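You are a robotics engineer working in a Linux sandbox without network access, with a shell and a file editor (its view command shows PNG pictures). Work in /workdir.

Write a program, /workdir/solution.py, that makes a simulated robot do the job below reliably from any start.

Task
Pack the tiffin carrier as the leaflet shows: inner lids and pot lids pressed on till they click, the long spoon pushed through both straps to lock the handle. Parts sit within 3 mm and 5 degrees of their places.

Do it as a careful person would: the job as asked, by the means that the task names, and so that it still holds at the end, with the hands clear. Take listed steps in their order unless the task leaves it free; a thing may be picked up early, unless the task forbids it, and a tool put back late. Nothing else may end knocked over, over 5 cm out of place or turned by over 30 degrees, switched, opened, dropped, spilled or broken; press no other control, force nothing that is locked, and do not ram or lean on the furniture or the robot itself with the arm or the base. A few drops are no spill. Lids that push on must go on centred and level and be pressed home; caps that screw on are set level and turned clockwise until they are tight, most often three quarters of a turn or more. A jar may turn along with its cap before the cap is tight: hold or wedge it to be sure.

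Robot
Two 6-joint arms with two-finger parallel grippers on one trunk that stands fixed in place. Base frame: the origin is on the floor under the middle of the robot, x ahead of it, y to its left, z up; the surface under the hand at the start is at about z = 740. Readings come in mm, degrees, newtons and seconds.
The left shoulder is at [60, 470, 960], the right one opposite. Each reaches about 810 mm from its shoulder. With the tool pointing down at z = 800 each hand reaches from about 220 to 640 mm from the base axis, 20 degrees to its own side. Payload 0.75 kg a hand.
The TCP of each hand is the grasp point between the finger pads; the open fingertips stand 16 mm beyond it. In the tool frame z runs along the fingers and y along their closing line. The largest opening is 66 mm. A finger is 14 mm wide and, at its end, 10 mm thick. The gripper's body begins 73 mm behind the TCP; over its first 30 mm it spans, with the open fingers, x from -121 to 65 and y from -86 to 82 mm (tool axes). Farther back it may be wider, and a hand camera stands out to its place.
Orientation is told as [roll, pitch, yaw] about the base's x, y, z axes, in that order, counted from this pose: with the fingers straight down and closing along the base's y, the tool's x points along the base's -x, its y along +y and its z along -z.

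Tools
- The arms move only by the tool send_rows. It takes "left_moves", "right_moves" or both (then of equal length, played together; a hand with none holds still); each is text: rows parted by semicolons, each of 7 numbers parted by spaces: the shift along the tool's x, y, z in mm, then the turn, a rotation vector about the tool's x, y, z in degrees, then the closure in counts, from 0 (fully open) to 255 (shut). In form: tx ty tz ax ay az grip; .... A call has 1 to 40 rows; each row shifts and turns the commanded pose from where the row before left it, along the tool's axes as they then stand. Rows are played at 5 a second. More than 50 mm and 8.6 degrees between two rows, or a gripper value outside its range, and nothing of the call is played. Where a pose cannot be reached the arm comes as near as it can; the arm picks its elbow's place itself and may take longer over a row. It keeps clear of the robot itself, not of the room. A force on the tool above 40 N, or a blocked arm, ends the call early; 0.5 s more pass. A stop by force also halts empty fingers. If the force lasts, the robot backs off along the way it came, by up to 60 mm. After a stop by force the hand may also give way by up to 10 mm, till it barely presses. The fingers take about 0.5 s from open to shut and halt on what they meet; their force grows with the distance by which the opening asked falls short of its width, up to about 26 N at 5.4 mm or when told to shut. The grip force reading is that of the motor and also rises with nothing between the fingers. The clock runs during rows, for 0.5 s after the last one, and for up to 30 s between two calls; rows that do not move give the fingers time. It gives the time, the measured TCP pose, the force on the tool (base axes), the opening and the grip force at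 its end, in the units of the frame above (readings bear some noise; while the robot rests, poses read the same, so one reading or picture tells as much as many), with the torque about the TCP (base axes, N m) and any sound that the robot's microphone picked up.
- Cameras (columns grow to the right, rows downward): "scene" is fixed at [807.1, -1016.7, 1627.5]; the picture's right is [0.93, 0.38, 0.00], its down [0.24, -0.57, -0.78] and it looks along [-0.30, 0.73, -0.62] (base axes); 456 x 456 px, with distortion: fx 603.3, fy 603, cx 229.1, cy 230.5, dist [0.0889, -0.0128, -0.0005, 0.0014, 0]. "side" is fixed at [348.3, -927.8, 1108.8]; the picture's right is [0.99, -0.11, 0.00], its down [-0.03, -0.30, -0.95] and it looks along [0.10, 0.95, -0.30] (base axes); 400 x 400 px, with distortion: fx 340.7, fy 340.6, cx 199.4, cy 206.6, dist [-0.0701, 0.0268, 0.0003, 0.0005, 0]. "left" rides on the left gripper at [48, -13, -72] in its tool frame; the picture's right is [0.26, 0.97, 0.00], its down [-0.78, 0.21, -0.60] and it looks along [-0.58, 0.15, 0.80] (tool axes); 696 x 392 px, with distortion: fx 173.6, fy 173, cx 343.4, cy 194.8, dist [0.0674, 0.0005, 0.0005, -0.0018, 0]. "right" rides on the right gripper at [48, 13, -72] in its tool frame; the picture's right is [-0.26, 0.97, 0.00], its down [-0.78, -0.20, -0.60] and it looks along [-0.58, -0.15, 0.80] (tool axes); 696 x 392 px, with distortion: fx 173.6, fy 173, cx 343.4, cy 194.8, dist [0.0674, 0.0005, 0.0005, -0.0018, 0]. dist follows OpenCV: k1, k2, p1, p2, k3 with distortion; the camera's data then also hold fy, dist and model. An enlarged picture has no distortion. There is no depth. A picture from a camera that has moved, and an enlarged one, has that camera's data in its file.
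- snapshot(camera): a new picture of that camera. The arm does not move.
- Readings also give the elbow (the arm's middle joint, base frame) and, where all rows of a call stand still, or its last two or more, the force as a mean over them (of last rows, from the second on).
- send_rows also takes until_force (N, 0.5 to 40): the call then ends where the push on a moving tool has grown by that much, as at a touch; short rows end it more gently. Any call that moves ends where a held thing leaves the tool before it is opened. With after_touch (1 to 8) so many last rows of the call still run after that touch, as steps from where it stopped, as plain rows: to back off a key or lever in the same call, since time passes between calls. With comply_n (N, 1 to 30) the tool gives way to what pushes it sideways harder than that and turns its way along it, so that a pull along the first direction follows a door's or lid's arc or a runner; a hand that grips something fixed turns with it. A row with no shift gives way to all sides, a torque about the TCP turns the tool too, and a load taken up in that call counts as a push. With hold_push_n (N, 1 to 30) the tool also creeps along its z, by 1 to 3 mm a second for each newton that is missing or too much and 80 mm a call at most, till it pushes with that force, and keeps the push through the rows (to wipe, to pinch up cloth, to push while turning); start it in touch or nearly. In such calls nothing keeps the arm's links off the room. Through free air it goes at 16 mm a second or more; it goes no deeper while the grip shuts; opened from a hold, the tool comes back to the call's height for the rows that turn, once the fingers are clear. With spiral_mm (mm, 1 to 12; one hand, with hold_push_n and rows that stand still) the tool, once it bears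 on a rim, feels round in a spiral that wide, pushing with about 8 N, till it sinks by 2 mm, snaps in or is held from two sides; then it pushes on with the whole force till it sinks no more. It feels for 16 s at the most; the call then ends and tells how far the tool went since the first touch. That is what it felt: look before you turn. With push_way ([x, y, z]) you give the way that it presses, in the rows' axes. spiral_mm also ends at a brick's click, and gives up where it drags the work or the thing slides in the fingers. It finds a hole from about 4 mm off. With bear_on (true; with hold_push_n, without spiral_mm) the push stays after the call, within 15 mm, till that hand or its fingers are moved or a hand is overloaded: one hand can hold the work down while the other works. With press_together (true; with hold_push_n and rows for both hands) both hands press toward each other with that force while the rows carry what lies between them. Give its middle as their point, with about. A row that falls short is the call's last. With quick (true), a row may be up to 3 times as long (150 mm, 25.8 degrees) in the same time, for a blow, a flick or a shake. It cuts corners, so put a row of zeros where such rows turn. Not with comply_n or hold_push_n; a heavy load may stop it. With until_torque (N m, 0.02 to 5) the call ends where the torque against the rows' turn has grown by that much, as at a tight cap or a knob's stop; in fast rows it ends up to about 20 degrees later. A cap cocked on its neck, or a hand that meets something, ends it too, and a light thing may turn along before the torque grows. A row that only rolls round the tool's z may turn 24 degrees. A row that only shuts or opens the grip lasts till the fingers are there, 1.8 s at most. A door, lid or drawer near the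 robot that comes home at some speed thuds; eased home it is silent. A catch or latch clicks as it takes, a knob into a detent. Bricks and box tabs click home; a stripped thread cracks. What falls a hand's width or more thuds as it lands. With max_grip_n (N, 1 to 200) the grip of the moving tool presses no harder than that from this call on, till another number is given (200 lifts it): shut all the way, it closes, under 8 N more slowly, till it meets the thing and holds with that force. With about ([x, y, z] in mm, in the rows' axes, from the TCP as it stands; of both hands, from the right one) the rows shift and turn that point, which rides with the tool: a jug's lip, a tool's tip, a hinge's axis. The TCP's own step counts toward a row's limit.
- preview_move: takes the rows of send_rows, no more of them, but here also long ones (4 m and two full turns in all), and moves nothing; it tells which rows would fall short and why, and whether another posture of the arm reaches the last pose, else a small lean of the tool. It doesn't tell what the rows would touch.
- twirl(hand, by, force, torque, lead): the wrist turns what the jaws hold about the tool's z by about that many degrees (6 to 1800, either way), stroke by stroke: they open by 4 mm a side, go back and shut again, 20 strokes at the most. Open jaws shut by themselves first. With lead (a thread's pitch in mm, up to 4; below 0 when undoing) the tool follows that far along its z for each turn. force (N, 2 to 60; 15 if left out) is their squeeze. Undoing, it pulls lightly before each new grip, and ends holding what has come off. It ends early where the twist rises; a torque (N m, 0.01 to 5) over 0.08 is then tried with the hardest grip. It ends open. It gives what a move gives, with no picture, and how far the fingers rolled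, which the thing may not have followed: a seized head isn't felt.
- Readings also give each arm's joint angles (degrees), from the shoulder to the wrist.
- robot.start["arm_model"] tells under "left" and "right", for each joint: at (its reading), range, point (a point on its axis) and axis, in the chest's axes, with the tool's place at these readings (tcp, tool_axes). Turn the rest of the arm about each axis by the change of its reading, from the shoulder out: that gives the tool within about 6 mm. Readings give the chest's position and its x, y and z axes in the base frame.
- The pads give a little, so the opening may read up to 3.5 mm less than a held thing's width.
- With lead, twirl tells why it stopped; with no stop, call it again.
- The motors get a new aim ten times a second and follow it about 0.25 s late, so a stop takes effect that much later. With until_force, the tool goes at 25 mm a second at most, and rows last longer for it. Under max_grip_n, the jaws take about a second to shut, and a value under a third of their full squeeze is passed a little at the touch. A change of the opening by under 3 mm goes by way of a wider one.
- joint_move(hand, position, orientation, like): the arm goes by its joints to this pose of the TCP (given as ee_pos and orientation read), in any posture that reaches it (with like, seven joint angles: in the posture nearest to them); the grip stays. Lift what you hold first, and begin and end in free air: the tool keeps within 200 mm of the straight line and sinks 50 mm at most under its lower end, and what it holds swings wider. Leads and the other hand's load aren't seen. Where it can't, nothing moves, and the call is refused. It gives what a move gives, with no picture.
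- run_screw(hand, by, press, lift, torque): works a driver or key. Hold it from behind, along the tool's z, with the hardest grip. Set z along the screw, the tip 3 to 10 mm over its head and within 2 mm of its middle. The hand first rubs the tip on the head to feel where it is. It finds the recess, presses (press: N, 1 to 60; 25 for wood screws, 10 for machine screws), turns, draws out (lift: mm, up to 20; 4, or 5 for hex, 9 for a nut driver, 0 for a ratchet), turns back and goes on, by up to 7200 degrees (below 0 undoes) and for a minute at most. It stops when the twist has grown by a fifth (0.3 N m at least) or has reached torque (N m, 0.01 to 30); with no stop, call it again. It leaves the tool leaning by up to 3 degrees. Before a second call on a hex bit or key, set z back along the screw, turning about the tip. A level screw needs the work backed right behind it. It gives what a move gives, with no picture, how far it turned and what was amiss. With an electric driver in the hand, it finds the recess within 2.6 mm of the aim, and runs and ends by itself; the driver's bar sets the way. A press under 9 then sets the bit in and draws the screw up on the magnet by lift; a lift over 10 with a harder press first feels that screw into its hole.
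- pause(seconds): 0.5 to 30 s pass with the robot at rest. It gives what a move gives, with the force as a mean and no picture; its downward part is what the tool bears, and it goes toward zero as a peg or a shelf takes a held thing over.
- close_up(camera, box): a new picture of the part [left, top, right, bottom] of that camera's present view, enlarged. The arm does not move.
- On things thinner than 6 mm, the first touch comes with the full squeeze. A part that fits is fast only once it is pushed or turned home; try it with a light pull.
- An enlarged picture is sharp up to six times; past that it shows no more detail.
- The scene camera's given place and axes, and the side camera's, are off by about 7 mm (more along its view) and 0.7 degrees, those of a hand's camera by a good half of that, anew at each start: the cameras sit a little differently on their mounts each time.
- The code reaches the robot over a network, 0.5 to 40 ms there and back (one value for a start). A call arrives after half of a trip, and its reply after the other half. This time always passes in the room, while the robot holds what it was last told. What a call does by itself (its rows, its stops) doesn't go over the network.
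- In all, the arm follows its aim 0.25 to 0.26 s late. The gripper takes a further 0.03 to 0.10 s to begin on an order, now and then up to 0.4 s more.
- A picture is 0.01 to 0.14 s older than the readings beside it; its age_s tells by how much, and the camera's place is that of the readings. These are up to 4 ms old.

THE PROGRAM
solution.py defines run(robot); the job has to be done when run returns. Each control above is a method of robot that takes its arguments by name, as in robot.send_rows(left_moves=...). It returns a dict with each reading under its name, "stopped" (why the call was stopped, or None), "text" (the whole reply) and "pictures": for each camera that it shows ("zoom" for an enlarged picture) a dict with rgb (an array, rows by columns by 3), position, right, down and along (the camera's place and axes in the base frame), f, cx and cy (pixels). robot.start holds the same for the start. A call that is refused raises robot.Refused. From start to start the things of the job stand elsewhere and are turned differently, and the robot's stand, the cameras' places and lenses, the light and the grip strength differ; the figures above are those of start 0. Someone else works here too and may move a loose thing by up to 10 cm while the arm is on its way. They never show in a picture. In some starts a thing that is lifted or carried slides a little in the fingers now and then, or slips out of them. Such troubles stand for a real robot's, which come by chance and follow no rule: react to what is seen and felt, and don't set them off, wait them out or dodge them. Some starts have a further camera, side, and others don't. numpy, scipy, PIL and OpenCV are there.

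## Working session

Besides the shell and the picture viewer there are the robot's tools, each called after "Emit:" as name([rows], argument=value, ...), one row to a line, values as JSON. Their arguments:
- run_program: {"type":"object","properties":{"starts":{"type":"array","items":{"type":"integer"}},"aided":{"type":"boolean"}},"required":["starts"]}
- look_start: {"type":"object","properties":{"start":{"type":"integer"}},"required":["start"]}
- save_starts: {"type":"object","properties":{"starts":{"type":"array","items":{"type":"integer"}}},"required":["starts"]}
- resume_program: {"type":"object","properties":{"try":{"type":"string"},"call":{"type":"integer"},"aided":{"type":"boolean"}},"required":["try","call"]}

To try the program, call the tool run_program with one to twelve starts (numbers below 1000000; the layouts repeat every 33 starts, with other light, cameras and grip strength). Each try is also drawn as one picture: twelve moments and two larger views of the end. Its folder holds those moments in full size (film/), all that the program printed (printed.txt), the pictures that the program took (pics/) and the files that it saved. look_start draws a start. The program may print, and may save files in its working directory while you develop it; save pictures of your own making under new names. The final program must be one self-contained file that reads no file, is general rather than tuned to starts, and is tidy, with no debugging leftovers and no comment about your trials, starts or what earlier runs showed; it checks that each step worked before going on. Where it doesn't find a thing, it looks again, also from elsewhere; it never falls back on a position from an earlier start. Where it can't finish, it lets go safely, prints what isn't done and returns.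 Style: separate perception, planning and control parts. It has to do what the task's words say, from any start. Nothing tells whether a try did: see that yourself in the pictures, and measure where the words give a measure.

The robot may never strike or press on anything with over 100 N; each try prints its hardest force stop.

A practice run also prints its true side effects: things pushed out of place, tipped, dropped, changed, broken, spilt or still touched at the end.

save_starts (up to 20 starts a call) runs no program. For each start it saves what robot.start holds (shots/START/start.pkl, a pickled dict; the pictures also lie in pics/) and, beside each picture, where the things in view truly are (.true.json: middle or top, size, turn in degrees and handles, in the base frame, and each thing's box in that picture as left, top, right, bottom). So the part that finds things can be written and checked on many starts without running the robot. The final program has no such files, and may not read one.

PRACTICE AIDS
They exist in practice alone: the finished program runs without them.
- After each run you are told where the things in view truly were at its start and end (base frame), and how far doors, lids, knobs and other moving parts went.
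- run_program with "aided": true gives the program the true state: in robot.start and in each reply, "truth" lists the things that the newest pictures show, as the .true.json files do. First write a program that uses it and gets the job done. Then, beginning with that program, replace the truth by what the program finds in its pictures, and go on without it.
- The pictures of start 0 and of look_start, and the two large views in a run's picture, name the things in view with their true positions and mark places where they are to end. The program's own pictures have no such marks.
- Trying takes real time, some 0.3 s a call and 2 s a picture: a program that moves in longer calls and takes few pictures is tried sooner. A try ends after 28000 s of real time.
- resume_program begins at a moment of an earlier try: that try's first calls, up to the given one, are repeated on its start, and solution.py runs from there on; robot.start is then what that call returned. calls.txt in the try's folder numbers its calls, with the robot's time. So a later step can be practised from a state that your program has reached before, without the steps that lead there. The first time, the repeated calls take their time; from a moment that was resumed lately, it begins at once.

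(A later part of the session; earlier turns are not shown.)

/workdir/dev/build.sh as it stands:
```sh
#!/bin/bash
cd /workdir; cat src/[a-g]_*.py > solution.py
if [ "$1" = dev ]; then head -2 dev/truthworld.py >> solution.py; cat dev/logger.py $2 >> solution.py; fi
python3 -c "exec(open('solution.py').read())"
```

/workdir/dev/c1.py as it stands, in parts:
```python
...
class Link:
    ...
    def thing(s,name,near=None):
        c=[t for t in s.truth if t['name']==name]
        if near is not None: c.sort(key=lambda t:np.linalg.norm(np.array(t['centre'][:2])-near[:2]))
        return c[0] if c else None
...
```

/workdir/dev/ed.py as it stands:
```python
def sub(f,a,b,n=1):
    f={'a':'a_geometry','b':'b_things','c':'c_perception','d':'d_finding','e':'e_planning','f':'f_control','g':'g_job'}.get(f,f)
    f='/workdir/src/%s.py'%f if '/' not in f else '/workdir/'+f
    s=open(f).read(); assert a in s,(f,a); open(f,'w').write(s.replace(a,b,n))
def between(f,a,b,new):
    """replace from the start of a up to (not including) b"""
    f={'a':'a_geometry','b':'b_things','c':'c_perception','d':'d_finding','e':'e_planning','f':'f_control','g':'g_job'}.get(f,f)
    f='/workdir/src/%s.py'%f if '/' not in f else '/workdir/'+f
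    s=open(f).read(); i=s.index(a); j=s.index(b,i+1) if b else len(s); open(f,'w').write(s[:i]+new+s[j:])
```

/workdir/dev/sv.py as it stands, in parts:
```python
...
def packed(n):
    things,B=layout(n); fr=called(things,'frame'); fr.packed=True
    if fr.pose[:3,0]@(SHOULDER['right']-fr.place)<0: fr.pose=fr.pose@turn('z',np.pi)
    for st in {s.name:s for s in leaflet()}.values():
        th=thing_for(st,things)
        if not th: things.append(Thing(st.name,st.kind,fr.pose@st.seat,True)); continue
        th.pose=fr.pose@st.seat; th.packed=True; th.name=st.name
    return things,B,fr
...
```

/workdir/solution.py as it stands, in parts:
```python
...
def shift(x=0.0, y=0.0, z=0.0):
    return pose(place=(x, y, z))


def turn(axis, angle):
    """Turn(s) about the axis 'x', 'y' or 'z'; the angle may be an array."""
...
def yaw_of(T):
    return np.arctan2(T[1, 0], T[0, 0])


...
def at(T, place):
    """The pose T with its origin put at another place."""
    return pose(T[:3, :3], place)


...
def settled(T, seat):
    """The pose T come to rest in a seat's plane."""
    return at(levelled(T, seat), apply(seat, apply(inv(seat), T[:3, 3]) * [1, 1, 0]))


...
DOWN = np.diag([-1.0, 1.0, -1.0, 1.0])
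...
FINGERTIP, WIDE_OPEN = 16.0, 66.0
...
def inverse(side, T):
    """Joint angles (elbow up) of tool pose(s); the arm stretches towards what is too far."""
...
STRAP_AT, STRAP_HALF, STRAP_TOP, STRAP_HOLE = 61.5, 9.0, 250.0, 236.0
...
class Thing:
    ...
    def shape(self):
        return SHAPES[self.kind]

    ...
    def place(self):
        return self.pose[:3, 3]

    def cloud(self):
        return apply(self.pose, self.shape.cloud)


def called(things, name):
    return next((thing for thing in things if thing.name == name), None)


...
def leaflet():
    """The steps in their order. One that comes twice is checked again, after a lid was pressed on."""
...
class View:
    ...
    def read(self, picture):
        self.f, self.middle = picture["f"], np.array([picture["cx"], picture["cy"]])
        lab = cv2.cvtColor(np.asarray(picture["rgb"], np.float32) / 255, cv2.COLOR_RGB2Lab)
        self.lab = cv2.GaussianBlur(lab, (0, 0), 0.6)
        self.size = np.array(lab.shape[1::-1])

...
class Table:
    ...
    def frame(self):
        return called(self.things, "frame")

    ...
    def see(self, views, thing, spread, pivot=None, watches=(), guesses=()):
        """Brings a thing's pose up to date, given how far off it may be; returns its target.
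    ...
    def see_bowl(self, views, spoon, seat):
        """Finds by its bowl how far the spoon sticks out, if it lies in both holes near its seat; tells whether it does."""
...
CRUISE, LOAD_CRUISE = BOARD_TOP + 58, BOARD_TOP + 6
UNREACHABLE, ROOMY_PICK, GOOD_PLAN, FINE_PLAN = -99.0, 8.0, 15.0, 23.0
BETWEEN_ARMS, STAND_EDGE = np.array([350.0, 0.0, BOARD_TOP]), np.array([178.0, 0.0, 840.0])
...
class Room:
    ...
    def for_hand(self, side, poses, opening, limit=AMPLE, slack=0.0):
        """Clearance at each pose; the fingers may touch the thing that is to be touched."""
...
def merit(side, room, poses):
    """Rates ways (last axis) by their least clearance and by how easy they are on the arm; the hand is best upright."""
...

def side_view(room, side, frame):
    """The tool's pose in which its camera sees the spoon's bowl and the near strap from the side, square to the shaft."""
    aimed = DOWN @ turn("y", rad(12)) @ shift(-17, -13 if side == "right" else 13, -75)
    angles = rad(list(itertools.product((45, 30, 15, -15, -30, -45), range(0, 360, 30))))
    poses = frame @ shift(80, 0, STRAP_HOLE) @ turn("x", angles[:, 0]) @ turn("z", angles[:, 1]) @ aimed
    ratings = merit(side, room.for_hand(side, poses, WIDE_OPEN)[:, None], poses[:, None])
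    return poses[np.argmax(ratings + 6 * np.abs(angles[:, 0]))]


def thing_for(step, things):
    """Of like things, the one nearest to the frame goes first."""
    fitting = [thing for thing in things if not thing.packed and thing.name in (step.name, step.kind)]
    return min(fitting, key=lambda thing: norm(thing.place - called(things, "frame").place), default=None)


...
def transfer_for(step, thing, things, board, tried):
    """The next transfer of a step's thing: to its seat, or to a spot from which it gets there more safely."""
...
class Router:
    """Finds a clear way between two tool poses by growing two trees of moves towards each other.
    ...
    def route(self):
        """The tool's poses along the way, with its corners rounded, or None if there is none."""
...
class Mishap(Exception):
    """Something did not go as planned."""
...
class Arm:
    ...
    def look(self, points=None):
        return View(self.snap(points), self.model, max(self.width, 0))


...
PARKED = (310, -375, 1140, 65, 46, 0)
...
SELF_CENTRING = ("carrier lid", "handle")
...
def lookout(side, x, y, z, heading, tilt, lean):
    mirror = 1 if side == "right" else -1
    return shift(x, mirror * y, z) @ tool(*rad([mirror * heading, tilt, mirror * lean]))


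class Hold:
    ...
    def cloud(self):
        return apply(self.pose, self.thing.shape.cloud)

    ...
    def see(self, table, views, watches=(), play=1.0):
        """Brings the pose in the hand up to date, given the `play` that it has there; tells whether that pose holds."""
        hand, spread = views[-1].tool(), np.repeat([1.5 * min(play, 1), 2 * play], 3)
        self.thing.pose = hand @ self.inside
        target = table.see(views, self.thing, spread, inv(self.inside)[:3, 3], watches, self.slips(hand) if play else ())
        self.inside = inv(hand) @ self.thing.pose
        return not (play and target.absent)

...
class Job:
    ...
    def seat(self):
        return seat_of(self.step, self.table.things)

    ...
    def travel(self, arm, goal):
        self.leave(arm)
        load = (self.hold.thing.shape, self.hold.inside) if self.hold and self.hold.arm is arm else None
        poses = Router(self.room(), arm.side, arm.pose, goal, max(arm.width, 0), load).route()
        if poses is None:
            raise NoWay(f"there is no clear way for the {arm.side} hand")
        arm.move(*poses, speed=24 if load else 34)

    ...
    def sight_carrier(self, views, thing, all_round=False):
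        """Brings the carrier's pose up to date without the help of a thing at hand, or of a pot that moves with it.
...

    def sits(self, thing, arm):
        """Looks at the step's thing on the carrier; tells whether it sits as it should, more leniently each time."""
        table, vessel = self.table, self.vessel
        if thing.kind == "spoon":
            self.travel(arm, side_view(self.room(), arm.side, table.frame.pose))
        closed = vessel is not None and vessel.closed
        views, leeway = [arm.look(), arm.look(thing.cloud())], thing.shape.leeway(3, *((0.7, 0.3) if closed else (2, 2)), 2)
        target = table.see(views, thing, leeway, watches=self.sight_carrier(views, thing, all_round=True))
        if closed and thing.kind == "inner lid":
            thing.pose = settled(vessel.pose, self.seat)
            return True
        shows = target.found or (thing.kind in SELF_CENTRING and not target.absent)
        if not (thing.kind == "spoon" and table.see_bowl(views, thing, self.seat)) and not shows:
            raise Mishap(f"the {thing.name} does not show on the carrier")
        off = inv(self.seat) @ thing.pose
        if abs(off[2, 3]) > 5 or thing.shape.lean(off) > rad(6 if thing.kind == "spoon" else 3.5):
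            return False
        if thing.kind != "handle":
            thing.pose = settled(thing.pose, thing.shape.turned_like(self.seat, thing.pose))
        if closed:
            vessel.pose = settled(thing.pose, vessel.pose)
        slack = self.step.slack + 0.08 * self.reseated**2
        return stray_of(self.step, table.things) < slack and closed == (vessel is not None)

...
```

```bash
cd /workdir; python3 - <<'EOF'
exec(open('/workdir/dev/ed.py').read())
between('e','def side_view(room, side, frame):','def thing_for(','''def side_views(room, side, frame):
    """Up to three poses of the tool in which its camera sees the spoon's bowl and the near strap, square to the shaft."""
    aimed = DOWN @ turn("y", rad(12)) @ shift(-17, -13 if side == "right" else 13, -75)
    slants, headings = (45, 30, 15, -15, -30, -45), range(0, 360, 30)
    angles = rad(list(itertools.product(slants, headings)))
    poses = frame @ shift(80, 0, STRAP_HOLE) @ turn("x", angles[:, 0]) @ turn("z", angles[:, 1]) @ aimed
    ratings = merit(side, room.for_hand(side, poses, WIDE_OPEN)[:, None], poses[:, None]) + 6 * np.abs(angles[:, 0])
    best = ratings.reshape(len(slants), -1).argmax(1) + len(headings) * np.arange(len(slants))
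    best = best[np.argsort(-ratings[best])[:3]]
    return poses[best[ratings[best] >= min(ratings.max(), FAIR_VIEW)]]


''')
sub('e','UNREACHABLE, ROOMY_PICK, GOOD_PLAN, FINE_PLAN = -99.0, 8.0, 15.0, 23.0','UNREACHABLE, ROOMY_PICK, FAIR_VIEW, GOOD_PLAN, FINE_PLAN = -99.0, 8.0, 13.0, 15.0, 23.0')
between('g','    def sits(self, thing, arm):','        off = inv(self.seat) @ thing.pose\n        if abs(off[2, 3])','''    def inspect(self, thing, arm, leeway):
        """Looks at a thing on the carrier from where the hand is; returns the hand's views and the thing's target."""
        views = [arm.look(), arm.look(thing.cloud())]
        return views, self.table.see(views, thing, leeway, watches=self.sight_carrier(views, thing, all_round=True))

    def inspect_spoon(self, spoon, arm, leeway):
        """Looks at the spoon from several sides and goes by the middle reading of its bowl; tells whether it shows."""
        shows, readings = False, []
        for viewpoint in side_views(self.room(), arm.side, self.table.frame.pose):
            with suppress(NoWay):
                self.travel(arm, viewpoint)
                views, target = self.inspect(spoon, arm, leeway)
                shows = shows or target.found
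                if self.table.see_bowl(views, spoon, self.seat):
                    readings.append(inv(self.seat) @ spoon.pose)
        if readings:
            spoon.pose = self.seat @ at(readings[0], np.median([reading[:3, 3] for reading in readings], axis=0))
        return shows or bool(readings)

    def sits(self, thing, arm):
        """Looks at the step's thing on the carrier; tells whether it sits as it should, more leniently each time."""
        table, vessel = self.table, self.vessel
        closed = vessel is not None and vessel.closed
        leeway = thing.shape.leeway(3, *((0.7, 0.3) if closed else (2, 2)), 2)
        if thing.kind == "spoon":
            shows = self.inspect_spoon(thing, arm, leeway)
        else:
            _, target = self.inspect(thing, arm, leeway)
            shows = target.found or (thing.kind in SELF_CENTRING and not target.absent)
        if closed and thing.kind == "inner lid":
            thing.pose = settled(vessel.pose, self.seat)
            return True
        if not shows:
            raise Mishap(f"the {thing.name} does not show on the carrier")
''')
sub('g','0.08 * self.reseated**2','0.06 * self.reseated**2')
EOF
diff -r src_038 src; dev/build.sh; grep -n "side_view\b" solution.py; sed -n '/^def at(/,/^$/p;/^class NoWay/,/^$/p;/^class Mishap/,/^$/p' solution.py
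cat > dev/sv2.py <<'EOF'
import sys
src=open('/workdir/dev/sv.py').read().split("if __name__")[0]
_n=__name__; __name__='x'; exec(src)
from types import SimpleNamespace as NS
seen=set()
for n in range(33):
    things,B,fr=packed(n); key=(round(fr.place[0]/10),round(fr.place[1]/10),round(deg(yaw_of(fr.pose))/20))
    if key in seen: continue
    seen.add(key)
    for side in ['right']+['left']*(n==23):
        job=Job.__new__(Job); job.steps=leaflet()[-1:]; job.reseated=0; job.hold=None; job.way_out={'left':[],'right':[]}
        sp=called(things,'spoon'); vals=iter([0.4,3.5,-0.2]); log=[]
        def bowl(views,spoon,seat): spoon.pose=seat@shift(next(vals),0.3,-1.5)@turn('x',.2); return True
        job.table=NS(things=things,board=B,frame=fr,see=lambda *a,**k:NS(found=False,absent=False),see_bowl=bowl)
        job.sight_carrier=lambda *a,**k:[]
        plan=transfer_for(job.step,sp,things,B,[]).plan
        arm=NS(side=side,pose=shift(z=60)@plan.pick if plan.side==side else lookout(side,*PARKED),width=42,look=lambda p=None:None)
        def move(*poses,speed=0):
            room=job.room().for_hand(side,np.array(poses),42,60); q=deg(inverse(side,np.array(poses)))
            log.append('n%d room%.0f q6 %.0f'%(len(poses),room.min(),q[-1,5])); arm.pose=poses[-1]
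        arm.move=move; t0=time.time()
        r=job.sits(sp,arm); off=(inv(job.seat)@sp.pose)[:3,3]
        back=Router(job.room(),side,arm.pose,shift(*plan.pick_way[0])@plan.pick,42).route() if plan.side==side else 'n/a'
        park=Router(job.room(),side,arm.pose,lookout(side,*PARKED),42).route()
        print(n,side,fr.place[:2].round(),r,off,log,'back',back is not None,'park',park is not None,'%.1fs'%(time.time()-t0),flush=True)
EOF
python3 dev/sv2.py
```

```text
diff -r src_038/e_planning.py src/e_planning.py
11c11
< UNREACHABLE, ROOMY_PICK, GOOD_PLAN, FINE_PLAN = -99.0, 8.0, 15.0, 23.0
---
> UNREACHABLE, ROOMY_PICK, FAIR_VIEW, GOOD_PLAN, FINE_PLAN = -99.0, 8.0, 13.0, 15.0, 23.0
312,313c312,313
< def side_view(room, side, frame):
<     """The tool's pose in which its camera sees the spoon's bowl and the near strap from the side, square to the shaft."""
---
> def side_views(room, side, frame):
>     """Up to three poses of the tool in which its camera sees the spoon's bowl and the near strap, square to the shaft."""
315c315,316
<     angles = rad(list(itertools.product((45, 30, 15, -15, -30, -45), range(0, 360, 30))))
---
>     slants, headings = (45, 30, 15, -15, -30, -45), range(0, 360, 30)
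>     angles = rad(list(itertools.product(slants, headings)))
317,318c318,321
<     ratings = merit(side, room.for_hand(side, poses, WIDE_OPEN)[:, None], poses[:, None])
<     return poses[np.argmax(ratings + 6 * np.abs(angles[:, 0]))]
---
>     ratings = merit(side, room.for_hand(side, poses, WIDE_OPEN)[:, None], poses[:, None]) + 6 * np.abs(angles[:, 0])
>     best = ratings.reshape(len(slants), -1).argmax(1) + len(headings) * np.arange(len(slants))
>     best = best[np.argsort(-ratings[best])[:3]]
>     return poses[best[ratings[best] >= min(ratings.max(), FAIR_VIEW)]]
diff -r src_038/g_job.py src/g_job.py
422a423,441
>     def inspect(self, thing, arm, leeway):
>         """Looks at a thing on the carrier from where the hand is; returns the hand's views and the thing's target."""
>         views = [arm.look(), arm.look(thing.cloud())]
>         return views, self.table.see(views, thing, leeway, watches=self.sight_carrier(views, thing, all_round=True))
> 
>     def inspect_spoon(self, spoon, arm, leeway):
>         """Looks at the spoon from several sides and goes by the middle reading of its bowl; tells whether it shows."""
>         shows, readings = False, []
>         for viewpoint in side_views(self.room(), arm.side, self.table.frame.pose):
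>             with suppress(NoWay):
>                 self.travel(arm, viewpoint)
>                 views, target = self.inspect(spoon, arm, leeway)
>                 shows = shows or target.found
>                 if self.table.see_bowl(views, spoon, self.seat):
>                     readings.append(inv(self.seat) @ spoon.pose)
>         if readings:
>             spoon.pose = self.seat @ at(readings[0], np.median([reading[:3, 3] for reading in readings], axis=0))
>         return shows or bool(readings)
> 
426,427d444
<         if thing.kind == "spoon":
<             self.travel(arm, side_view(self.room(), arm.side, table.frame.pose))
429,430c446,451
<         views, leeway = [arm.look(), arm.look(thing.cloud())], thing.shape.leeway(3, *((0.7, 0.3) if closed else (2, 2)), 2)
<         target = table.see(views, thing, leeway, watches=self.sight_carrier(views, thing, all_round=True))
---
>         leeway = thing.shape.leeway(3, *((0.7, 0.3) if closed else (2, 2)), 2)
>         if thing.kind == "spoon":
>             shows = self.inspect_spoon(thing, arm, leeway)
>         else:
>             _, target = self.inspect(thing, arm, leeway)
>             shows = target.found or (thing.kind in SELF_CENTRING and not target.absent)
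434,435c455
<         shows = target.found or (thing.kind in SELF_CENTRING and not target.absent)
<         if not (thing.kind == "spoon" and table.see_bowl(views, thing, self.seat)) and not shows:
---
>         if not shows:
444c464
<         slack = self.step.slack + 0.08 * self.reseated**2
---
>         slack = self.step.slack + 0.06 * self.reseated**2
def at(T, place):
    """The pose T with its origin put at another place."""
    return pose(T[:3, :3], place)

class Mishap(Exception):
    """Something did not go as planned."""

class NoWay(Mishap):
    """No way to go on was found, and nothing has moved."""

0 right [415.  20.] True [0.4 0.3 0. ] ['n33 room30 q6 65', 'n29 room18 q6 -75', 'n41 room21 q6 106'] back True park True 0.2s
1 right [465. 120.] False [2.  0.3 0. ] ['n53 room-99 q6 -122', 'n16 room41 q6 -141'] back True park True 0.2s
2 right [460. -27.] True [0.4 0.3 0. ] ['n36 room30 q6 58', 'n12 room32 q6 74', 'n10 room44 q6 98'] back True park True 0.1s
5 right [465.  70.] True [0.4 0.3 0. ] ['n44 room22 q6 -90', 'n15 room28 q6 -109', 'n48 room22 q6 138'] back True park True 0.2s
7 right [465.  20.] True [0.4 0.3 0. ] ['n34 room26 q6 59', 'n32 room25 q6 -106', 'n48 room22 q6 135'] back True park True 0.1s
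8 right [415. -80.] True [0.4 0.3 0. ] ['n38 room31 q6 61', 'n17 room32 q6 47', 'n20 room32 q6 39'] back True park True 0.1s
11 right [415.  70.] True [0.4 0.3 0. ] ['n46 room24 q6 -85', 'n13 room29 q6 -102', 'n48 room22 q6 143'] back True park True 0.2s
14 right [411. -26.] True [0.4 0.3 0. ] ['n40 room30 q6 63', 'n18 room32 q6 50', 'n12 room34 q6 71'] back True park True 0.1s
18 right [415. -30.] True [0.4 0.3 0. ] ['n40 room30 q6 64', 'n18 room32 q6 51', 'n11 room34 q6 72'] back True park True 0.1s
22 right [422.  78.] True [0.4 0.3 0. ] ['n41 room23 q6 -86', 'n14 room34 q6 -126', 'n52 room31 q6 154'] back True park True 0.2s
23 right [426.  -2.] True [0.4 0.3 0. ] ['n75 room17 q6 -45', 'n28 room21 q6 61', 'n16 room20 q6 106'] back True park True 0.2s
23 left [426.  -2.] True [0.4 0.3 0. ] ['n39 room17 q6 49', 'n22 room17 q6 -58', 'n13 room22 q6 -101'] back True park True 0.2s
```

```bash
cd /workdir; python3 - <<'EOF'
exec(open('/workdir/dev/ed.py').read())
sub('e','''    best = ratings.reshape(len(slants), -1).argmax(1) + len(headings) * np.arange(len(slants))
''','''    rolls = inverse(side, poses)[:, 5]
    handiness = ratings - np.abs(rolls - rolls[ratings.argmax()])
    best = handiness.reshape(len(slants), -1).argmax(1) + len(headings) * np.arange(len(slants))
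''')
EOF
sed -n '/^def inverse(/,/^def [a-z_]*(.*$/p' src/a_geometry.py; dev/build.sh; python3 -W error dev/sv2.py; python3 -m pyflakes solution.py 2>&1 | head; awk 'length>135' solution.py | wc -l; grep -n "open(\|pickle\|truth" solution.py; python3 -c "
print([(n,n%33) for n in (396,399,404,409,413,418,421,423,425,428)]); print(sorted(n%33 for n in (364,365,367,368,372,374,377,382,385,386,390,391)))"; ls runs | sed 's/.*start//' | sort -n | tail -3
```

```text
def inverse(side, T):
    """Joint angles (elbow up) of tool pose(s); the arm stretches towards what is too far."""
    w = wrist_of(T) - SHOULDER[side]
    d = norm(w, axis=-1)
    raised = np.arccos(np.clip((UPPER_ARM**2 + d**2 - FOREARM**2) / (2 * UPPER_ARM * d), -1, 1))
    bent = np.arccos(np.clip((d**2 - UPPER_ARM**2 - FOREARM**2) / (2 * UPPER_ARM * FOREARM), -1, 1))
    q0 = np.arctan2(w[..., 1], w[..., 0])
    q1 = np.arctan2(np.hypot(w[..., 0], w[..., 1]), w[..., 2]) - raised - UPPER_ARM_BEND
    q2 = bent + UPPER_ARM_BEND
    M = np.swapaxes(turn("z", q0) @ turn("y", q1 + q2), -1, -2) @ T
    return np.stack([q0, q1, q2, np.arctan2(M[..., 1, 2], M[..., 0, 2]),
                     np.arccos(np.clip(M[..., 2, 2], -1, 1)),
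                     np.arctan2(M[..., 2, 1], -M[..., 2, 0])], -1)


def within_reach(side, T):
0 right [415.  20.] True [0.4 0.3 0. ] ['n33 room30 q6 65', 'n11 room32 q6 82', 'n9 room44 q6 106'] back True park True 0.1s
1 right [465. 120.] False [2.  0.3 0. ] ['n53 room-99 q6 -122', 'n16 room41 q6 -141'] back True park True 0.2s
2 right [460. -27.] True [0.4 0.3 0. ] ['n36 room30 q6 58', 'n12 room32 q6 74', 'n10 room44 q6 98'] back True park True 0.1s
5 right [465.  70.] True [0.4 0.3 0. ] ['n44 room22 q6 -90', 'n15 room28 q6 -109', 'n14 room29 q6 -152'] back True park True 0.2s
7 right [465.  20.] True [0.4 0.3 0. ] ['n34 room26 q6 59', 'n11 room32 q6 77', 'n13 room44 q6 135'] back True park True 0.1s
8 right [415. -80.] True [0.4 0.3 0. ] ['n38 room31 q6 61', 'n17 room32 q6 47', 'n12 room34 q6 67'] back True park True 0.1s
11 right [415.  70.] True [0.4 0.3 0. ] ['n46 room24 q6 -85', 'n13 room29 q6 -102', 'n14 room29 q6 -146'] back True park True 0.2s
14 right [411. -26.] True [0.4 0.3 0. ] ['n40 room30 q6 63', 'n18 room32 q6 50', 'n12 room34 q6 71'] back True park True 0.1s
18 right [415. -30.] True [0.4 0.3 0. ] ['n40 room30 q6 64', 'n18 room32 q6 51', 'n11 room34 q6 72'] back True park True 0.1s
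22 right [422.  78.] True [0.4 0.3 0. ] ['n41 room23 q6 -86', 'n14 room34 q6 -126', 'n15 room38 q6 -138'] back True park True 0.2s
23 right [426.  -2.] True [0.4 0.3 0. ] ['n75 room17 q6 -45', 'n19 room19 q6 -59', 'n12 room31 q6 -113'] back True park True 0.1s
23 left [426.  -2.] True [0.4 0.3 0. ] ['n39 room17 q6 49', 'n17 room19 q6 64', 'n13 room31 q6 118'] back True park True 0.2s
python3.13: No module named pyflakes
2
[(396, 0), (399, 3), (404, 8), (409, 13), (413, 17), (418, 22), (421, 25), (423, 27), (425, 29), (428, 32)]
[1, 2, 4, 5, 9, 11, 14, 19, 22, 23, 27, 28]
386
390
391
Exception ignored in: <_io.FileIO name='/workdir/dev/sv.py' mode='rb' closefd=True>
Traceback (most recent call last):
  File "/workdir/dev/sv2.py", line 2, in <module>
    src=open('/workdir/dev/sv.py').read().split("if __name__")[0]
ResourceWarning: unclosed file <_io.TextIOWrapper name='/workdir/dev/sv.py' mode='r' encoding='UTF-8'>
Exception ignored in: <_io.FileIO name='/workdir/dev/plan2.py' mode='rb' closefd=True>
Traceback (most recent call last):
  File "<string>", line 3, in <module>
ResourceWarning: unclosed file <_io.TextIOWrapper name='/workdir/dev/plan2.py' mode='r' encoding='UTF-8'>
Exception ignored in: <_io.FileIO name='/workdir/dev/pv.py' mode='rb' closefd=True>
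Traceback (most recent call last):
  File "<string>", line 1, in <module>
ResourceWarning: unclosed file <_io.TextIOWrapper name='/workdir/dev/pv.py' mode='r' encoding='UTF-8'>
Exception ignored in: <_io.FileIO name='/workdir/src/a_geometry.py' mode='rb' closefd=True>
Traceback (most recent call last):
  File "<string>", line 4, in <genexpr>
ResourceWarning: unclosed file <_io.TextIOWrapper name='/workdir/src/a_geometry.py' mode='r' encoding='UTF-8'>
Exception ignored in: <_io.FileIO name='/workdir/src/b_things.py' mode='rb' closefd=True>
Traceback (most recent call last):
  File "<string>", line 4, in <genexpr>
ResourceWarning: unclosed file <_io.TextIOWrapper name='/workdir/src/b_things.py' mode='r' encoding='UTF-8'>
Exception ignored in: <_io.FileIO name='/workdir/src/c_perception.py' mode='rb' closefd=True>
Traceback (most recent call last):
  File "<string>", line 4, in <genexpr>
ResourceWarning: unclosed file <_io.TextIOWrapper name='/workdir/src/c_perception.py' mode='r' encoding='UTF-8'>
Exception ignored in: <_io.FileIO name='/workdir/src/d_finding.py' mode='rb' closefd=True>
Traceback (most recent call last):
  File "<string>", line 4, in <genexpr>
ResourceWarning: unclosed file <_io.TextIOWrapper name='/workdir/src/d_finding.py' mode='r' encoding='UTF-8'>
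Exception ignored in: <_io.FileIO name='/workdir/src/e_planning.py' mode='rb' closefd=True>
Traceback (most recent call last):
  File "<string>", line 4, in <genexpr>
ResourceWarning: unclosed file <_io.TextIOWrapper name='/workdir/src/e_planning.py' mode='r' encoding='UTF-8'>
Exception ignored in: <_io.FileIO name='/workdir/src/f_control.py' mode='rb' closefd=True>
Traceback (most recent call last):
  File "<string>", line 4, in <genexpr>
ResourceWarning: unclosed file <_io.TextIOWrapper name='/workdir/src/f_control.py' mode='r' encoding='UTF-8'>
Exception ignored in: <_io.FileIO name='/workdir/src/g_job.py' mode='rb' closefd=True>
Traceback (most recent call last):
  File "<string>", line 4, in <genexpr>
ResourceWarning: unclosed file <_io.TextIOWrapper name='/workdir/src/g_job.py' mode='r' encoding='UTF-8'>
Exception ignored in: <_io.FileIO name='/workdir/dev/truthworld.py' mode='rb' closefd=True>
Traceback (most recent call last):
  File "<string>", line 4, in <genexpr>
ResourceWarning: unclosed file <_io.TextIOWrapper name='/workdir/dev/truthworld.py' mode='r' encoding='UTF-8'>
Exception ignored in: <_io.FileIO name='shots/0/pics/000_left.true.json' mode='rb' closefd=True>
Traceback (most recent call last):
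  File "<string>", line 5, in layout
ResourceWarning: unclosed file <_io.TextIOWrapper name='shots/0/pics/000_left.true.json' mode='r' encoding='UTF-8'>
Exception ignored in: <_io.FileIO name='shots/0/pics/000_right.true.json' mode='rb' closefd=True>
Traceback (most recent call last):
  File "<string>", line 5, in layout
ResourceWarning: unclosed file <_io.TextIOWrapper name='shots/0/pics/000_right.true.json' mode='r' encoding='UTF-8'>
Exception ignored in: <_io.FileIO name='shots/0/pics/000_scene.true.json' mode='rb' closefd=True>
Traceback (most recent call last):
  File "<string>", line 5, in layout
ResourceWarning: unclosed file <_io.TextIOWrapper name='shots/0/pics/000_scene.true.json' mode='r' encoding='UTF-8'>
Exception ignored in: <_io.FileIO name='shots/0/pics/000_side.true.json' mode='rb' closefd=True>
Traceback (most recent call last):
  File "<string>", line 5, in layout
ResourceWarning: unclosed file <_io.TextIOWrapper name='shots/0/pics/000_side.true.json' mode='r' encoding='UTF-8'>
Exception ignored in: <_io.FileIO name='shots/1/pics/000_left.true.json' mode='rb' closefd=True>
Traceback (most recent call last):
  File "<string>", line 5, in layout
ResourceWarning: unclosed file <_io.TextIOWrapper name='shots/1/pics/000_left.true.json' mode='r' encoding='UTF-8'>
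Exception ignored in: <_io.FileIO name='shots/1/pics/000_right.true.json' mode='rb' closefd=True>
Traceback (most recent call last):
  File "<string>", line 5, in layout
ResourceWarning: unclosed file <_io.TextIOWrapper name='shots/1/pics/000_right.true.json' mode='r' encoding='UTF-8'>
Exception ignored in: <_io.FileIO name='shots/1/pics/000_scene.true.json' mode='rb' closefd=True>
Traceback (most recent call last):
  File "<string>", line 5, in layout
ResourceWarning: unclosed file <_io.TextIOWrapper name='shots/1/pics/000_scene.true.json' mode='r' encoding='UTF-8'>
Exception ignored in: <_io.FileIO name='shots/1/pics/000_side.true.json' mode='rb' closefd=True>
Traceback (most recent call last):
  File "<string>", line 5, in layout
ResourceWarning: unclosed file <_io.TextIOWrapper name='shots/1/pics/000_side.true.json' mode='r' encoding='UTF-8'>
Exception ignored in: <_io.FileIO name='shots/2/pics/000_left.true.json' mode='rb' closefd=True>
Traceback (most recent call last):
  File "<string>", line 5, in layout
ResourceWarning: unclosed file <_io.TextIOWrapper name='shots/2/pics/000_left.true.json' mode='r' encoding='UTF-8'>
Exception ignored in: <_io.FileIO name='shots/2/pics/000_right.true.json' mode='rb' closefd=True>
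Traceback (most recent call last):
  File "<string>", line 5, in layout
ResourceWarning: unclosed file <_io.TextIOWrapper name='shots/2/pics/000_right.true.json' mode='r' encoding='UTF-8'>
Exception ignored in: <_io.FileIO name='shots/2/pics/000_scene.true.json' mode='rb' closefd=True>
Traceback (most recent call last):
  File "<string>", line 5, in layout
ResourceWarning: unclosed file <_io.TextIOWrapper name='shots/2/pics/000_scene.true.json' mode='r' encoding='UTF-8'>
Exception ignored in: <_io.FileIO name='shots/2/pics/000_side.true.json' mode='rb' closefd=True>
Traceback (most recent call last):
  File "<string>", line 5, in layout
ResourceWarning: unclosed file <_io.TextIOWrapper name='shots/2/pics/000_side.true.json' mode='r' encoding='UTF-8'>
Exception ignored in: <_io.FileIO name='shots/3/pics/000_left.true.json' mode='rb' closefd=True>
Traceback (most recent call last):
  File "<string>", line 5, in layout
ResourceWarning: unclosed file <_io.TextIOWrapper name='shots/3/pics/000_left.true.json' mode='r' encoding='UTF-8'>
Exception ignored in: <_io.FileIO name='shots/3/pics/000_right.true.json' mode='rb' closefd=True>
Traceback (most recent call last):
  File "<string>", line 5, in layout
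ResourceWarning: unclosed file <_io.TextIOWrapper name='shots/3/pics/000_right.true.json' mode='r' encoding='UTF-8'>
Exception ignored in: <_io.FileIO name='shots/3/pics/000_scene.true.json' mode='rb' closefd=True>
Traceback (most recent call last):
  File "<string>", line 5, in layout
ResourceWarning: unclosed file <_io.TextIOWrapper name='shots/3/pics/000_scene.true.json' mode='r' encoding='UTF-8'>
Exception ignored in: <_io.FileIO name='shots/3/pics/000_side.true.json' mode='rb' closefd=True>
Traceback (most recent call last):
  File "<string>", line 5, in layout
ResourceWarning: unclosed file <_io.TextIOWrapper name='shots/3/pics/000_side.true.json' mode='r' encoding='UTF-8'>
Exception ignored in: <_io.FileIO name='shots/4/pics/000_left.true.json' mode='rb' closefd=True>
Traceback (most recent call last):
  File "<string>", line 5, in layout
ResourceWarning: unclosed file <_io.TextIOWrapper name='shots/4/pics/000_left.true.json' mode='r' encoding='UTF-8'>
Exception ignored in: <_io.FileIO name='shots/4/pics/000_right.true.json' mode='rb' closefd=True>
Traceback (most recent call last):
  File "<string>", line 5, in layout
ResourceWarning: unclosed file <_io.TextIOWrapper name='shots/4/pics/000_right.true.json' mode='r' encoding='UTF-8'>
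Exception ignored in: <_io.FileIO name='shots/4/pics/000_scene.true.json' mode='rb' closefd=True>
Traceback (most recent call last):
  File "<string>", line 5, in layout
ResourceWarning: unclosed file <_io.TextIOWrapper name='shots/4/pics/000_scene.true.json' mode='r' encoding='UTF-8'>
Exception ignored in: <_io.FileIO name='shots/4/pics/000_side.true.json' mode='rb' closefd=True>
Traceback (most recent call last):
  File "<string>", line 5, in layout
ResourceWarning: unclosed file <_io.TextIOWrapper name='shots/4/pics/000_side.true.json' mode='r' encoding='UTF-8'>
Exception ignored in: <_io.FileIO name='shots/5/pics/000_left.true.json' mode='rb' closefd=True>
Traceback (most recent call last):
  File "<string>", line 5, in layout
ResourceWarning: unclosed file <_io.TextIOWrapper name='shots/5/pics/000_left.true.json' mode='r' encoding='UTF-8'>
Exception ignored in: <_io.FileIO name='shots/5/pics/000_right.true.json' mode='rb' closefd=True>
Traceback (most recent call last):
  File "<string>", line 5, in layout
ResourceWarning: unclosed file <_io.TextIOWrapper name='shots/5/pics/000_right.true.json' mode='r' encoding='UTF-8'>
Exception ignored in: <_io.FileIO name='shots/5/pics/000_scene.true.json' mode='rb' closefd=True>
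Traceback (most recent call last):
  File "<string>", line 5, in layout
ResourceWarning: unclosed file <_io.TextIOWrapper name='shots/5/pics/000_scene.true.json' mode='r' encoding='UTF-8'>
Exception ignored in: <_io.FileIO name='shots/5/pics/000_side.true.json' mode='rb' closefd=True>
Traceback (most recent call last):
  File "<string>", line 5, in layout
ResourceWarning: unclosed file <_io.TextIOWrapper name='shots/5/pics/000_side.true.json' mode='r' encoding='UTF-8'>
Exception ignored in: <_io.FileIO name='shots/6/pics/000_left.true.json' mode='rb' closefd=True>
Traceback (most recent call last):
  File "<string>", line 5, in layout
ResourceWarning: unclosed file <_io.TextIOWrapper name='shots/6/pics/000_left.true.json' mode='r' encoding='UTF-8'>
Exception ignored in: <_io.FileIO name='shots/6/pics/000_right.true.json' mode='rb' closefd=True>
Traceback (most recent call last):
  File "<string>", line 5, in layout
ResourceWarning: unclosed file <_io.TextIOWrapper name='shots/6/pics/000_right.true.json' mode='r' encoding='UTF-8'>
Exception ignored in: <_io.FileIO name='shots/6/pics/000_scene.true.json' mode='rb' closefd=True>
Traceback (most recent call last):
  File "<string>", line 5, in layout
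ResourceWarning: unclosed file <_io.TextIOWrapper name='shots/6/pics/000_scene.true.json' mode='r' encoding='UTF-8'>
Exception ignored in: <_io.FileIO name='shots/6/pics/000_side.true.json' mode='rb' closefd=True>
Traceback (most recent call last):
  File "<string>", line 5, in layout
ResourceWarning: unclosed file <_io.TextIOWrapper name='shots/6/pics/000_side.true.json' mode='r' encoding='UTF-8'>
Exception ignored in: <_io.FileIO name='shots/7/pics/000_left.true.json' mode='rb' closefd=True>
Traceback (most recent call last):
  File "<string>", line 5, in layout
ResourceWarning: unclosed file <_io.TextIOWrapper name='shots/7/pics/000_left.true.json' mode='r' encoding='UTF-8'>
Exception ignored in: <_io.FileIO name='shots/7/pics/000_right.true.json' mode='rb' closefd=True>
Traceback (most recent call last):
  File "<string>", line 5, in layout
ResourceWarning: unclosed file <_io.TextIOWrapper name='shots/7/pics/000_right.true.json' mode='r' encoding='UTF-8'>
Exception ignored in: <_io.FileIO name='shots/7/pics/000_scene.true.json' mode='rb' closefd=True>
Traceback (most recent call last):
  File "<string>", line 5, in layout
ResourceWarning: unclosed file <_io.TextIOWrapper name='shots/7/pics/000_scene.true.json' mode='r' encoding='UTF-8'>
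Exception ignored in: <_io.FileIO name='shots/7/pics/000_side.true.json' mode='rb' closefd=True>
Traceback (most recent call last):
  File "<string>", line 5, in layout
ResourceWarning: unclosed file <_io.TextIOWrapper name='shots/7/pics/000_side.true.json' mode='r' encoding='UTF-8'>
Exception ignored in: <_io.FileIO name='shots/8/pics/000_left.true.json' mode='rb' closefd=True>
Traceback (most recent call last):
  File "<string>", line 5, in layout
ResourceWarning: unclosed file <_io.TextIOWrapper name='shots/8/pics/000_left.true.json' mode='r' encoding='UTF-8'>
Exception ignored in: <_io.FileIO name='shots/8/pics/000_right.true.json' mode='rb' closefd=True>
Traceback (most recent call last):
  File "<string>", line 5, in layout
ResourceWarning: unclosed file <_io.TextIOWrapper name='shots/8/pics/000_right.true.json' mode='r' encoding='UTF-8'>
Exception ignored in: <_io.FileIO name='shots/8/pics/000_scene.true.json' mode='rb' closefd=True>
Traceback (most recent call last):
  File "<string>", line 5, in layout
ResourceWarning: unclosed file <_io.TextIOWrapper name='shots/8/pics/000_scene.true.json' mode='r' encoding='UTF-8'>
Exception ignored in: <_io.FileIO name='shots/8/pics/000_side.true.json' mode='rb' closefd=True>
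Traceback (most recent call last):
  File "<string>", line 5, in layout
ResourceWarning: unclosed file <_io.TextIOWrapper name='shots/8/pics/000_side.true.json' mode='r' encoding='UTF-8'>
Exception ignored in: <_io.FileIO name='shots/9/pics/000_left.true.json' mode='rb' closefd=True>
Traceback (most recent call last):
  File "<string>", line 5, in layout
ResourceWarning: unclosed file <_io.TextIOWrapper name='shots/9/pics/000_left.true.json' mode='r' encoding='UTF-8'>
Exception ignored in: <_io.FileIO name='shots/9/pics/000_right.true.json' mode='rb' closefd=True>
< truncated lines 195-385 >
...s/21/pics/000_left.true.json' mode='r' encoding='UTF-8'>
Exception ignored in: <_io.FileIO name='shots/21/pics/000_right.true.json' mode='rb' closefd=True>
Traceback (most recent call last):
  File "<string>", line 5, in layout
ResourceWarning: unclosed file <_io.TextIOWrapper name='shots/21/pics/000_right.true.json' mode='r' encoding='UTF-8'>
Exception ignored in: <_io.FileIO name='shots/21/pics/000_scene.true.json' mode='rb' closefd=True>
Traceback (most recent call last):
  File "<string>", line 5, in layout
ResourceWarning: unclosed file <_io.TextIOWrapper name='shots/21/pics/000_scene.true.json' mode='r' encoding='UTF-8'>
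Exception ignored in: <_io.FileIO name='shots/21/pics/000_side.true.json' mode='rb' closefd=True>
Traceback (most recent call last):
  File "<string>", line 5, in layout
ResourceWarning: unclosed file <_io.TextIOWrapper name='shots/21/pics/000_side.true.json' mode='r' encoding='UTF-8'>
Exception ignored in: <_io.FileIO name='shots/22/pics/000_left.true.json' mode='rb' closefd=True>
Traceback (most recent call last):
  File "<string>", line 5, in layout
ResourceWarning: unclosed file <_io.TextIOWrapper name='shots/22/pics/000_left.true.json' mode='r' encoding='UTF-8'>
Exception ignored in: <_io.FileIO name='shots/22/pics/000_right.true.json' mode='rb' closefd=True>
Traceback (most recent call last):
  File "<string>", line 5, in layout
ResourceWarning: unclosed file <_io.TextIOWrapper name='shots/22/pics/000_right.true.json' mode='r' encoding='UTF-8'>
Exception ignored in: <_io.FileIO name='shots/22/pics/000_scene.true.json' mode='rb' closefd=True>
Traceback (most recent call last):
  File "<string>", line 5, in layout
ResourceWarning: unclosed file <_io.TextIOWrapper name='shots/22/pics/000_scene.true.json' mode='r' encoding='UTF-8'>
Exception ignored in: <_io.FileIO name='shots/22/pics/000_side.true.json' mode='rb' closefd=True>
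Traceback (most recent call last):
  File "<string>", line 5, in layout
ResourceWarning: unclosed file <_io.TextIOWrapper name='shots/22/pics/000_side.true.json' mode='r' encoding='UTF-8'>
Exception ignored in: <_io.FileIO name='shots/23/pics/000_left.true.json' mode='rb' closefd=True>
Traceback (most recent call last):
  File "<string>", line 5, in layout
ResourceWarning: unclosed file <_io.TextIOWrapper name='shots/23/pics/000_left.true.json' mode='r' encoding='UTF-8'>
Exception ignored in: <_io.FileIO name='shots/23/pics/000_right.true.json' mode='rb' closefd=True>
Traceback (most recent call last):
  File "<string>", line 5, in layout
ResourceWarning: unclosed file <_io.TextIOWrapper name='shots/23/pics/000_right.true.json' mode='r' encoding='UTF-8'>
Exception ignored in: <_io.FileIO name='shots/23/pics/000_scene.true.json' mode='rb' closefd=True>
Traceback (most recent call last):
  File "<string>", line 5, in layout
ResourceWarning: unclosed file <_io.TextIOWrapper name='shots/23/pics/000_scene.true.json' mode='r' encoding='UTF-8'>
Exception ignored in: <_io.FileIO name='shots/23/pics/000_side.true.json' mode='rb' closefd=True>
Traceback (most recent call last):
  File "<string>", line 5, in layout
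ResourceWarning: unclosed file <_io.TextIOWrapper name='shots/23/pics/000_side.true.json' mode='r' encoding='UTF-8'>
Exception ignored in: <_io.FileIO name='shots/24/pics/000_left.true.json' mode='rb' closefd=True>
Traceback (most recent call last):
  File "<string>", line 5, in layout
ResourceWarning: unclosed file <_io.TextIOWrapper name='shots/24/pics/000_left.true.json' mode='r' encoding='UTF-8'>
Exception ignored in: <_io.FileIO name='shots/24/pics/000_right.true.json' mode='rb' closefd=True>
Traceback (most recent call last):
  File "<string>", line 5, in layout
ResourceWarning: unclosed file <_io.TextIOWrapper name='shots/24/pics/000_right.true.json' mode='r' encoding='UTF-8'>
Exception ignored in: <_io.FileIO name='shots/24/pics/000_scene.true.json' mode='rb' closefd=True>
Traceback (most recent call last):
  File "<string>", line 5, in layout
ResourceWarning: unclosed file <_io.TextIOWrapper name='shots/24/pics/000_scene.true.json' mode='r' encoding='UTF-8'>
Exception ignored in: <_io.FileIO name='shots/24/pics/000_side.true.json' mode='rb' closefd=True>
Traceback (most recent call last):
  File "<string>", line 5, in layout
ResourceWarning: unclosed file <_io.TextIOWrapper name='shots/24/pics/000_side.true.json' mode='r' encoding='UTF-8'>
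Exception ignored in: <_io.FileIO name='shots/25/pics/000_left.true.json' mode='rb' closefd=True>
Traceback (most recent call last):
  File "<string>", line 5, in layout
ResourceWarning: unclosed file <_io.TextIOWrapper name='shots/25/pics/000_left.true.json' mode='r' encoding='UTF-8'>
Exception ignored in: <_io.FileIO name='shots/25/pics/000_right.true.json' mode='rb' closefd=True>
Traceback (most recent call last):
  File "<string>", line 5, in layout
ResourceWarning: unclosed file <_io.TextIOWrapper name='shots/25/pics/000_right.true.json' mode='r' encoding='UTF-8'>
Exception ignored in: <_io.FileIO name='shots/25/pics/000_scene.true.json' mode='rb' closefd=True>
Traceback (most recent call last):
  File "<string>", line 5, in layout
ResourceWarning: unclosed file <_io.TextIOWrapper name='shots/25/pics/000_scene.true.json' mode='r' encoding='UTF-8'>
Exception ignored in: <_io.FileIO name='shots/25/pics/000_side.true.json' mode='rb' closefd=True>
Traceback (most recent call last):
  File "<string>", line 5, in layout
ResourceWarning: unclosed file <_io.TextIOWrapper name='shots/25/pics/000_side.true.json' mode='r' encoding='UTF-8'>
Exception ignored in: <_io.FileIO name='shots/26/pics/000_left.true.json' mode='rb' closefd=True>
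Traceback (most recent call last):
  File "<string>", line 5, in layout
ResourceWarning: unclosed file <_io.TextIOWrapper name='shots/26/pics/000_left.true.json' mode='r' encoding='UTF-8'>
Exception ignored in: <_io.FileIO name='shots/26/pics/000_right.true.json' mode='rb' closefd=True>
Traceback (most recent call last):
  File "<string>", line 5, in layout
ResourceWarning: unclosed file <_io.TextIOWrapper name='shots/26/pics/000_right.true.json' mode='r' encoding='UTF-8'>
Exception ignored in: <_io.FileIO name='shots/26/pics/000_scene.true.json' mode='rb' closefd=True>
Traceback (most recent call last):
  File "<string>", line 5, in layout
ResourceWarning: unclosed file <_io.TextIOWrapper name='shots/26/pics/000_scene.true.json' mode='r' encoding='UTF-8'>
Exception ignored in: <_io.FileIO name='shots/26/pics/000_side.true.json' mode='rb' closefd=True>
Traceback (most recent call last):
  File "<string>", line 5, in layout
ResourceWarning: unclosed file <_io.TextIOWrapper name='shots/26/pics/000_side.true.json' mode='r' encoding='UTF-8'>
Exception ignored in: <_io.FileIO name='shots/27/pics/000_left.true.json' mode='rb' closefd=True>
Traceback (most recent call last):
  File "<string>", line 5, in layout
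ResourceWarning: unclosed file <_io.TextIOWrapper name='shots/27/pics/000_left.true.json' mode='r' encoding='UTF-8'>
Exception ignored in: <_io.FileIO name='shots/27/pics/000_right.true.json' mode='rb' closefd=True>
Traceback (most recent call last):
  File "<string>", line 5, in layout
ResourceWarning: unclosed file <_io.TextIOWrapper name='shots/27/pics/000_right.true.json' mode='r' encoding='UTF-8'>
Exception ignored in: <_io.FileIO name='shots/27/pics/000_scene.true.json' mode='rb' closefd=True>
Traceback (most recent call last):
  File "<string>", line 5, in layout
ResourceWarning: unclosed file <_io.TextIOWrapper name='shots/27/pics/000_scene.true.json' mode='r' encoding='UTF-8'>
Exception ignored in: <_io.FileIO name='shots/27/pics/000_side.true.json' mode='rb' closefd=True>
Traceback (most recent call last):
  File "<string>", line 5, in layout
ResourceWarning: unclosed file <_io.TextIOWrapper name='shots/27/pics/000_side.true.json' mode='r' encoding='UTF-8'>
Exception ignored in: <_io.FileIO name='shots/28/pics/000_left.true.json' mode='rb' closefd=True>
Traceback (most recent call last):
  File "<string>", line 5, in layout
ResourceWarning: unclosed file <_io.TextIOWrapper name='shots/28/pics/000_left.true.json' mode='r' encoding='UTF-8'>
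Exception ignored in: <_io.FileIO name='shots/28/pics/000_right.true.json' mode='rb' closefd=True>
Traceback (most recent call last):
  File "<string>", line 5, in layout
ResourceWarning: unclosed file <_io.TextIOWrapper name='shots/28/pics/000_right.true.json' mode='r' encoding='UTF-8'>
Exception ignored in: <_io.FileIO name='shots/28/pics/000_scene.true.json' mode='rb' closefd=True>
Traceback (most recent call last):
  File "<string>", line 5, in layout
ResourceWarning: unclosed file <_io.TextIOWrapper name='shots/28/pics/000_scene.true.json' mode='r' encoding='UTF-8'>
Exception ignored in: <_io.FileIO name='shots/28/pics/000_side.true.json' mode='rb' closefd=True>
Traceback (most recent call last):
  File "<string>", line 5, in layout
ResourceWarning: unclosed file <_io.TextIOWrapper name='shots/28/pics/000_side.true.json' mode='r' encoding='UTF-8'>
Exception ignored in: <_io.FileIO name='shots/29/pics/000_left.true.json' mode='rb' closefd=True>
Traceback (most recent call last):
  File "<string>", line 5, in layout
ResourceWarning: unclosed file <_io.TextIOWrapper name='shots/29/pics/000_left.true.json' mode='r' encoding='UTF-8'>
Exception ignored in: <_io.FileIO name='shots/29/pics/000_right.true.json' mode='rb' closefd=True>
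Traceback (most recent call last):
  File "<string>", line 5, in layout
ResourceWarning: unclosed file <_io.TextIOWrapper name='shots/29/pics/000_right.true.json' mode='r' encoding='UTF-8'>
Exception ignored in: <_io.FileIO name='shots/29/pics/000_scene.true.json' mode='rb' closefd=True>
Traceback (most recent call last):
  File "<string>", line 5, in layout
ResourceWarning: unclosed file <_io.TextIOWrapper name='shots/29/pics/000_scene.true.json' mode='r' encoding='UTF-8'>
Exception ignored in: <_io.FileIO name='shots/29/pics/000_side.true.json' mode='rb' closefd=True>
Traceback (most recent call last):
  File "<string>", line 5, in layout
ResourceWarning: unclosed file <_io.TextIOWrapper name='shots/29/pics/000_side.true.json' mode='r' encoding='UTF-8'>
Exception ignored in: <_io.FileIO name='shots/30/pics/000_left.true.json' mode='rb' closefd=True>
Traceback (most recent call last):
  File "<string>", line 5, in layout
ResourceWarning: unclosed file <_io.TextIOWrapper name='shots/30/pics/000_left.true.json' mode='r' encoding='UTF-8'>
Exception ignored in: <_io.FileIO name='shots/30/pics/000_right.true.json' mode='rb' closefd=True>
Traceback (most recent call last):
  File "<string>", line 5, in layout
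ResourceWarning: unclosed file <_io.TextIOWrapper name='shots/30/pics/000_right.true.json' mode='r' encoding='UTF-8'>
Exception ignored in: <_io.FileIO name='shots/30/pics/000_scene.true.json' mode='rb' closefd=True>
Traceback (most recent call last):
  File "<string>", line 5, in layout
ResourceWarning: unclosed file <_io.TextIOWrapper name='shots/30/pics/000_scene.true.json' mode='r' encoding='UTF-8'>
Exception ignored in: <_io.FileIO name='shots/30/pics/000_side.true.json' mode='rb' closefd=True>
Traceback (most recent call last):
  File "<string>", line 5, in layout
ResourceWarning: unclosed file <_io.TextIOWrapper name='shots/30/pics/000_side.true.json' mode='r' encoding='UTF-8'>
Exception ignored in: <_io.FileIO name='shots/31/pics/000_left.true.json' mode='rb' closefd=True>
Traceback (most recent call last):
  File "<string>", line 5, in layout
ResourceWarning: unclosed file <_io.TextIOWrapper name='shots/31/pics/000_left.true.json' mode='r' encoding='UTF-8'>
Exception ignored in: <_io.FileIO name='shots/31/pics/000_right.true.json' mode='rb' closefd=True>
Traceback (most recent call last):
  File "<string>", line 5, in layout
ResourceWarning: unclosed file <_io.TextIOWrapper name='shots/31/pics/000_right.true.json' mode='r' encoding='UTF-8'>
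Exception ignored in: <_io.FileIO name='shots/31/pics/000_scene.true.json' mode='rb' closefd=True>
Traceback (most recent call last):
  File "<string>", line 5, in layout
ResourceWarning: unclosed file <_io.TextIOWrapper name='shots/31/pics/000_scene.true.json' mode='r' encoding='UTF-8'>
Exception ignored in: <_io.FileIO name='shots/31/pics/000_side.true.json' mode='rb' closefd=True>
Traceback (most recent call last):
  File "<string>", line 5, in layout
ResourceWarning: unclosed file <_io.TextIOWrapper name='shots/31/pics/000_side.true.json' mode='r' encoding='UTF-8'>
Exception ignored in: <_io.FileIO name='shots/32/pics/000_left.true.json' mode='rb' closefd=True>
Traceback (most recent call last):
  File "<string>", line 5, in layout
ResourceWarning: unclosed file <_io.TextIOWrapper name='shots/32/pics/000_left.true.json' mode='r' encoding='UTF-8'>
Exception ignored in: <_io.FileIO name='shots/32/pics/000_right.true.json' mode='rb' closefd=True>
Traceback (most recent call last):
  File "<string>", line 5, in layout
ResourceWarning: unclosed file <_io.TextIOWrapper name='shots/32/pics/000_right.true.json' mode='r' encoding='UTF-8'>
Exception ignored in: <_io.FileIO name='shots/32/pics/000_scene.true.json' mode='rb' closefd=True>
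Traceback (most recent call last):
  File "<string>", line 5, in layout
ResourceWarning: unclosed file <_io.TextIOWrapper name='shots/32/pics/000_scene.true.json' mode='r' encoding='UTF-8'>
Exception ignored in: <_io.FileIO name='shots/32/pics/000_side.true.json' mode='rb' closefd=True>
Traceback (most recent call last):
  File "<string>", line 5, in layout
ResourceWarning: unclosed file <_io.TextIOWrapper name='shots/32/pics/000_side.true.json' mode='r' encoding='UTF-8'>
```

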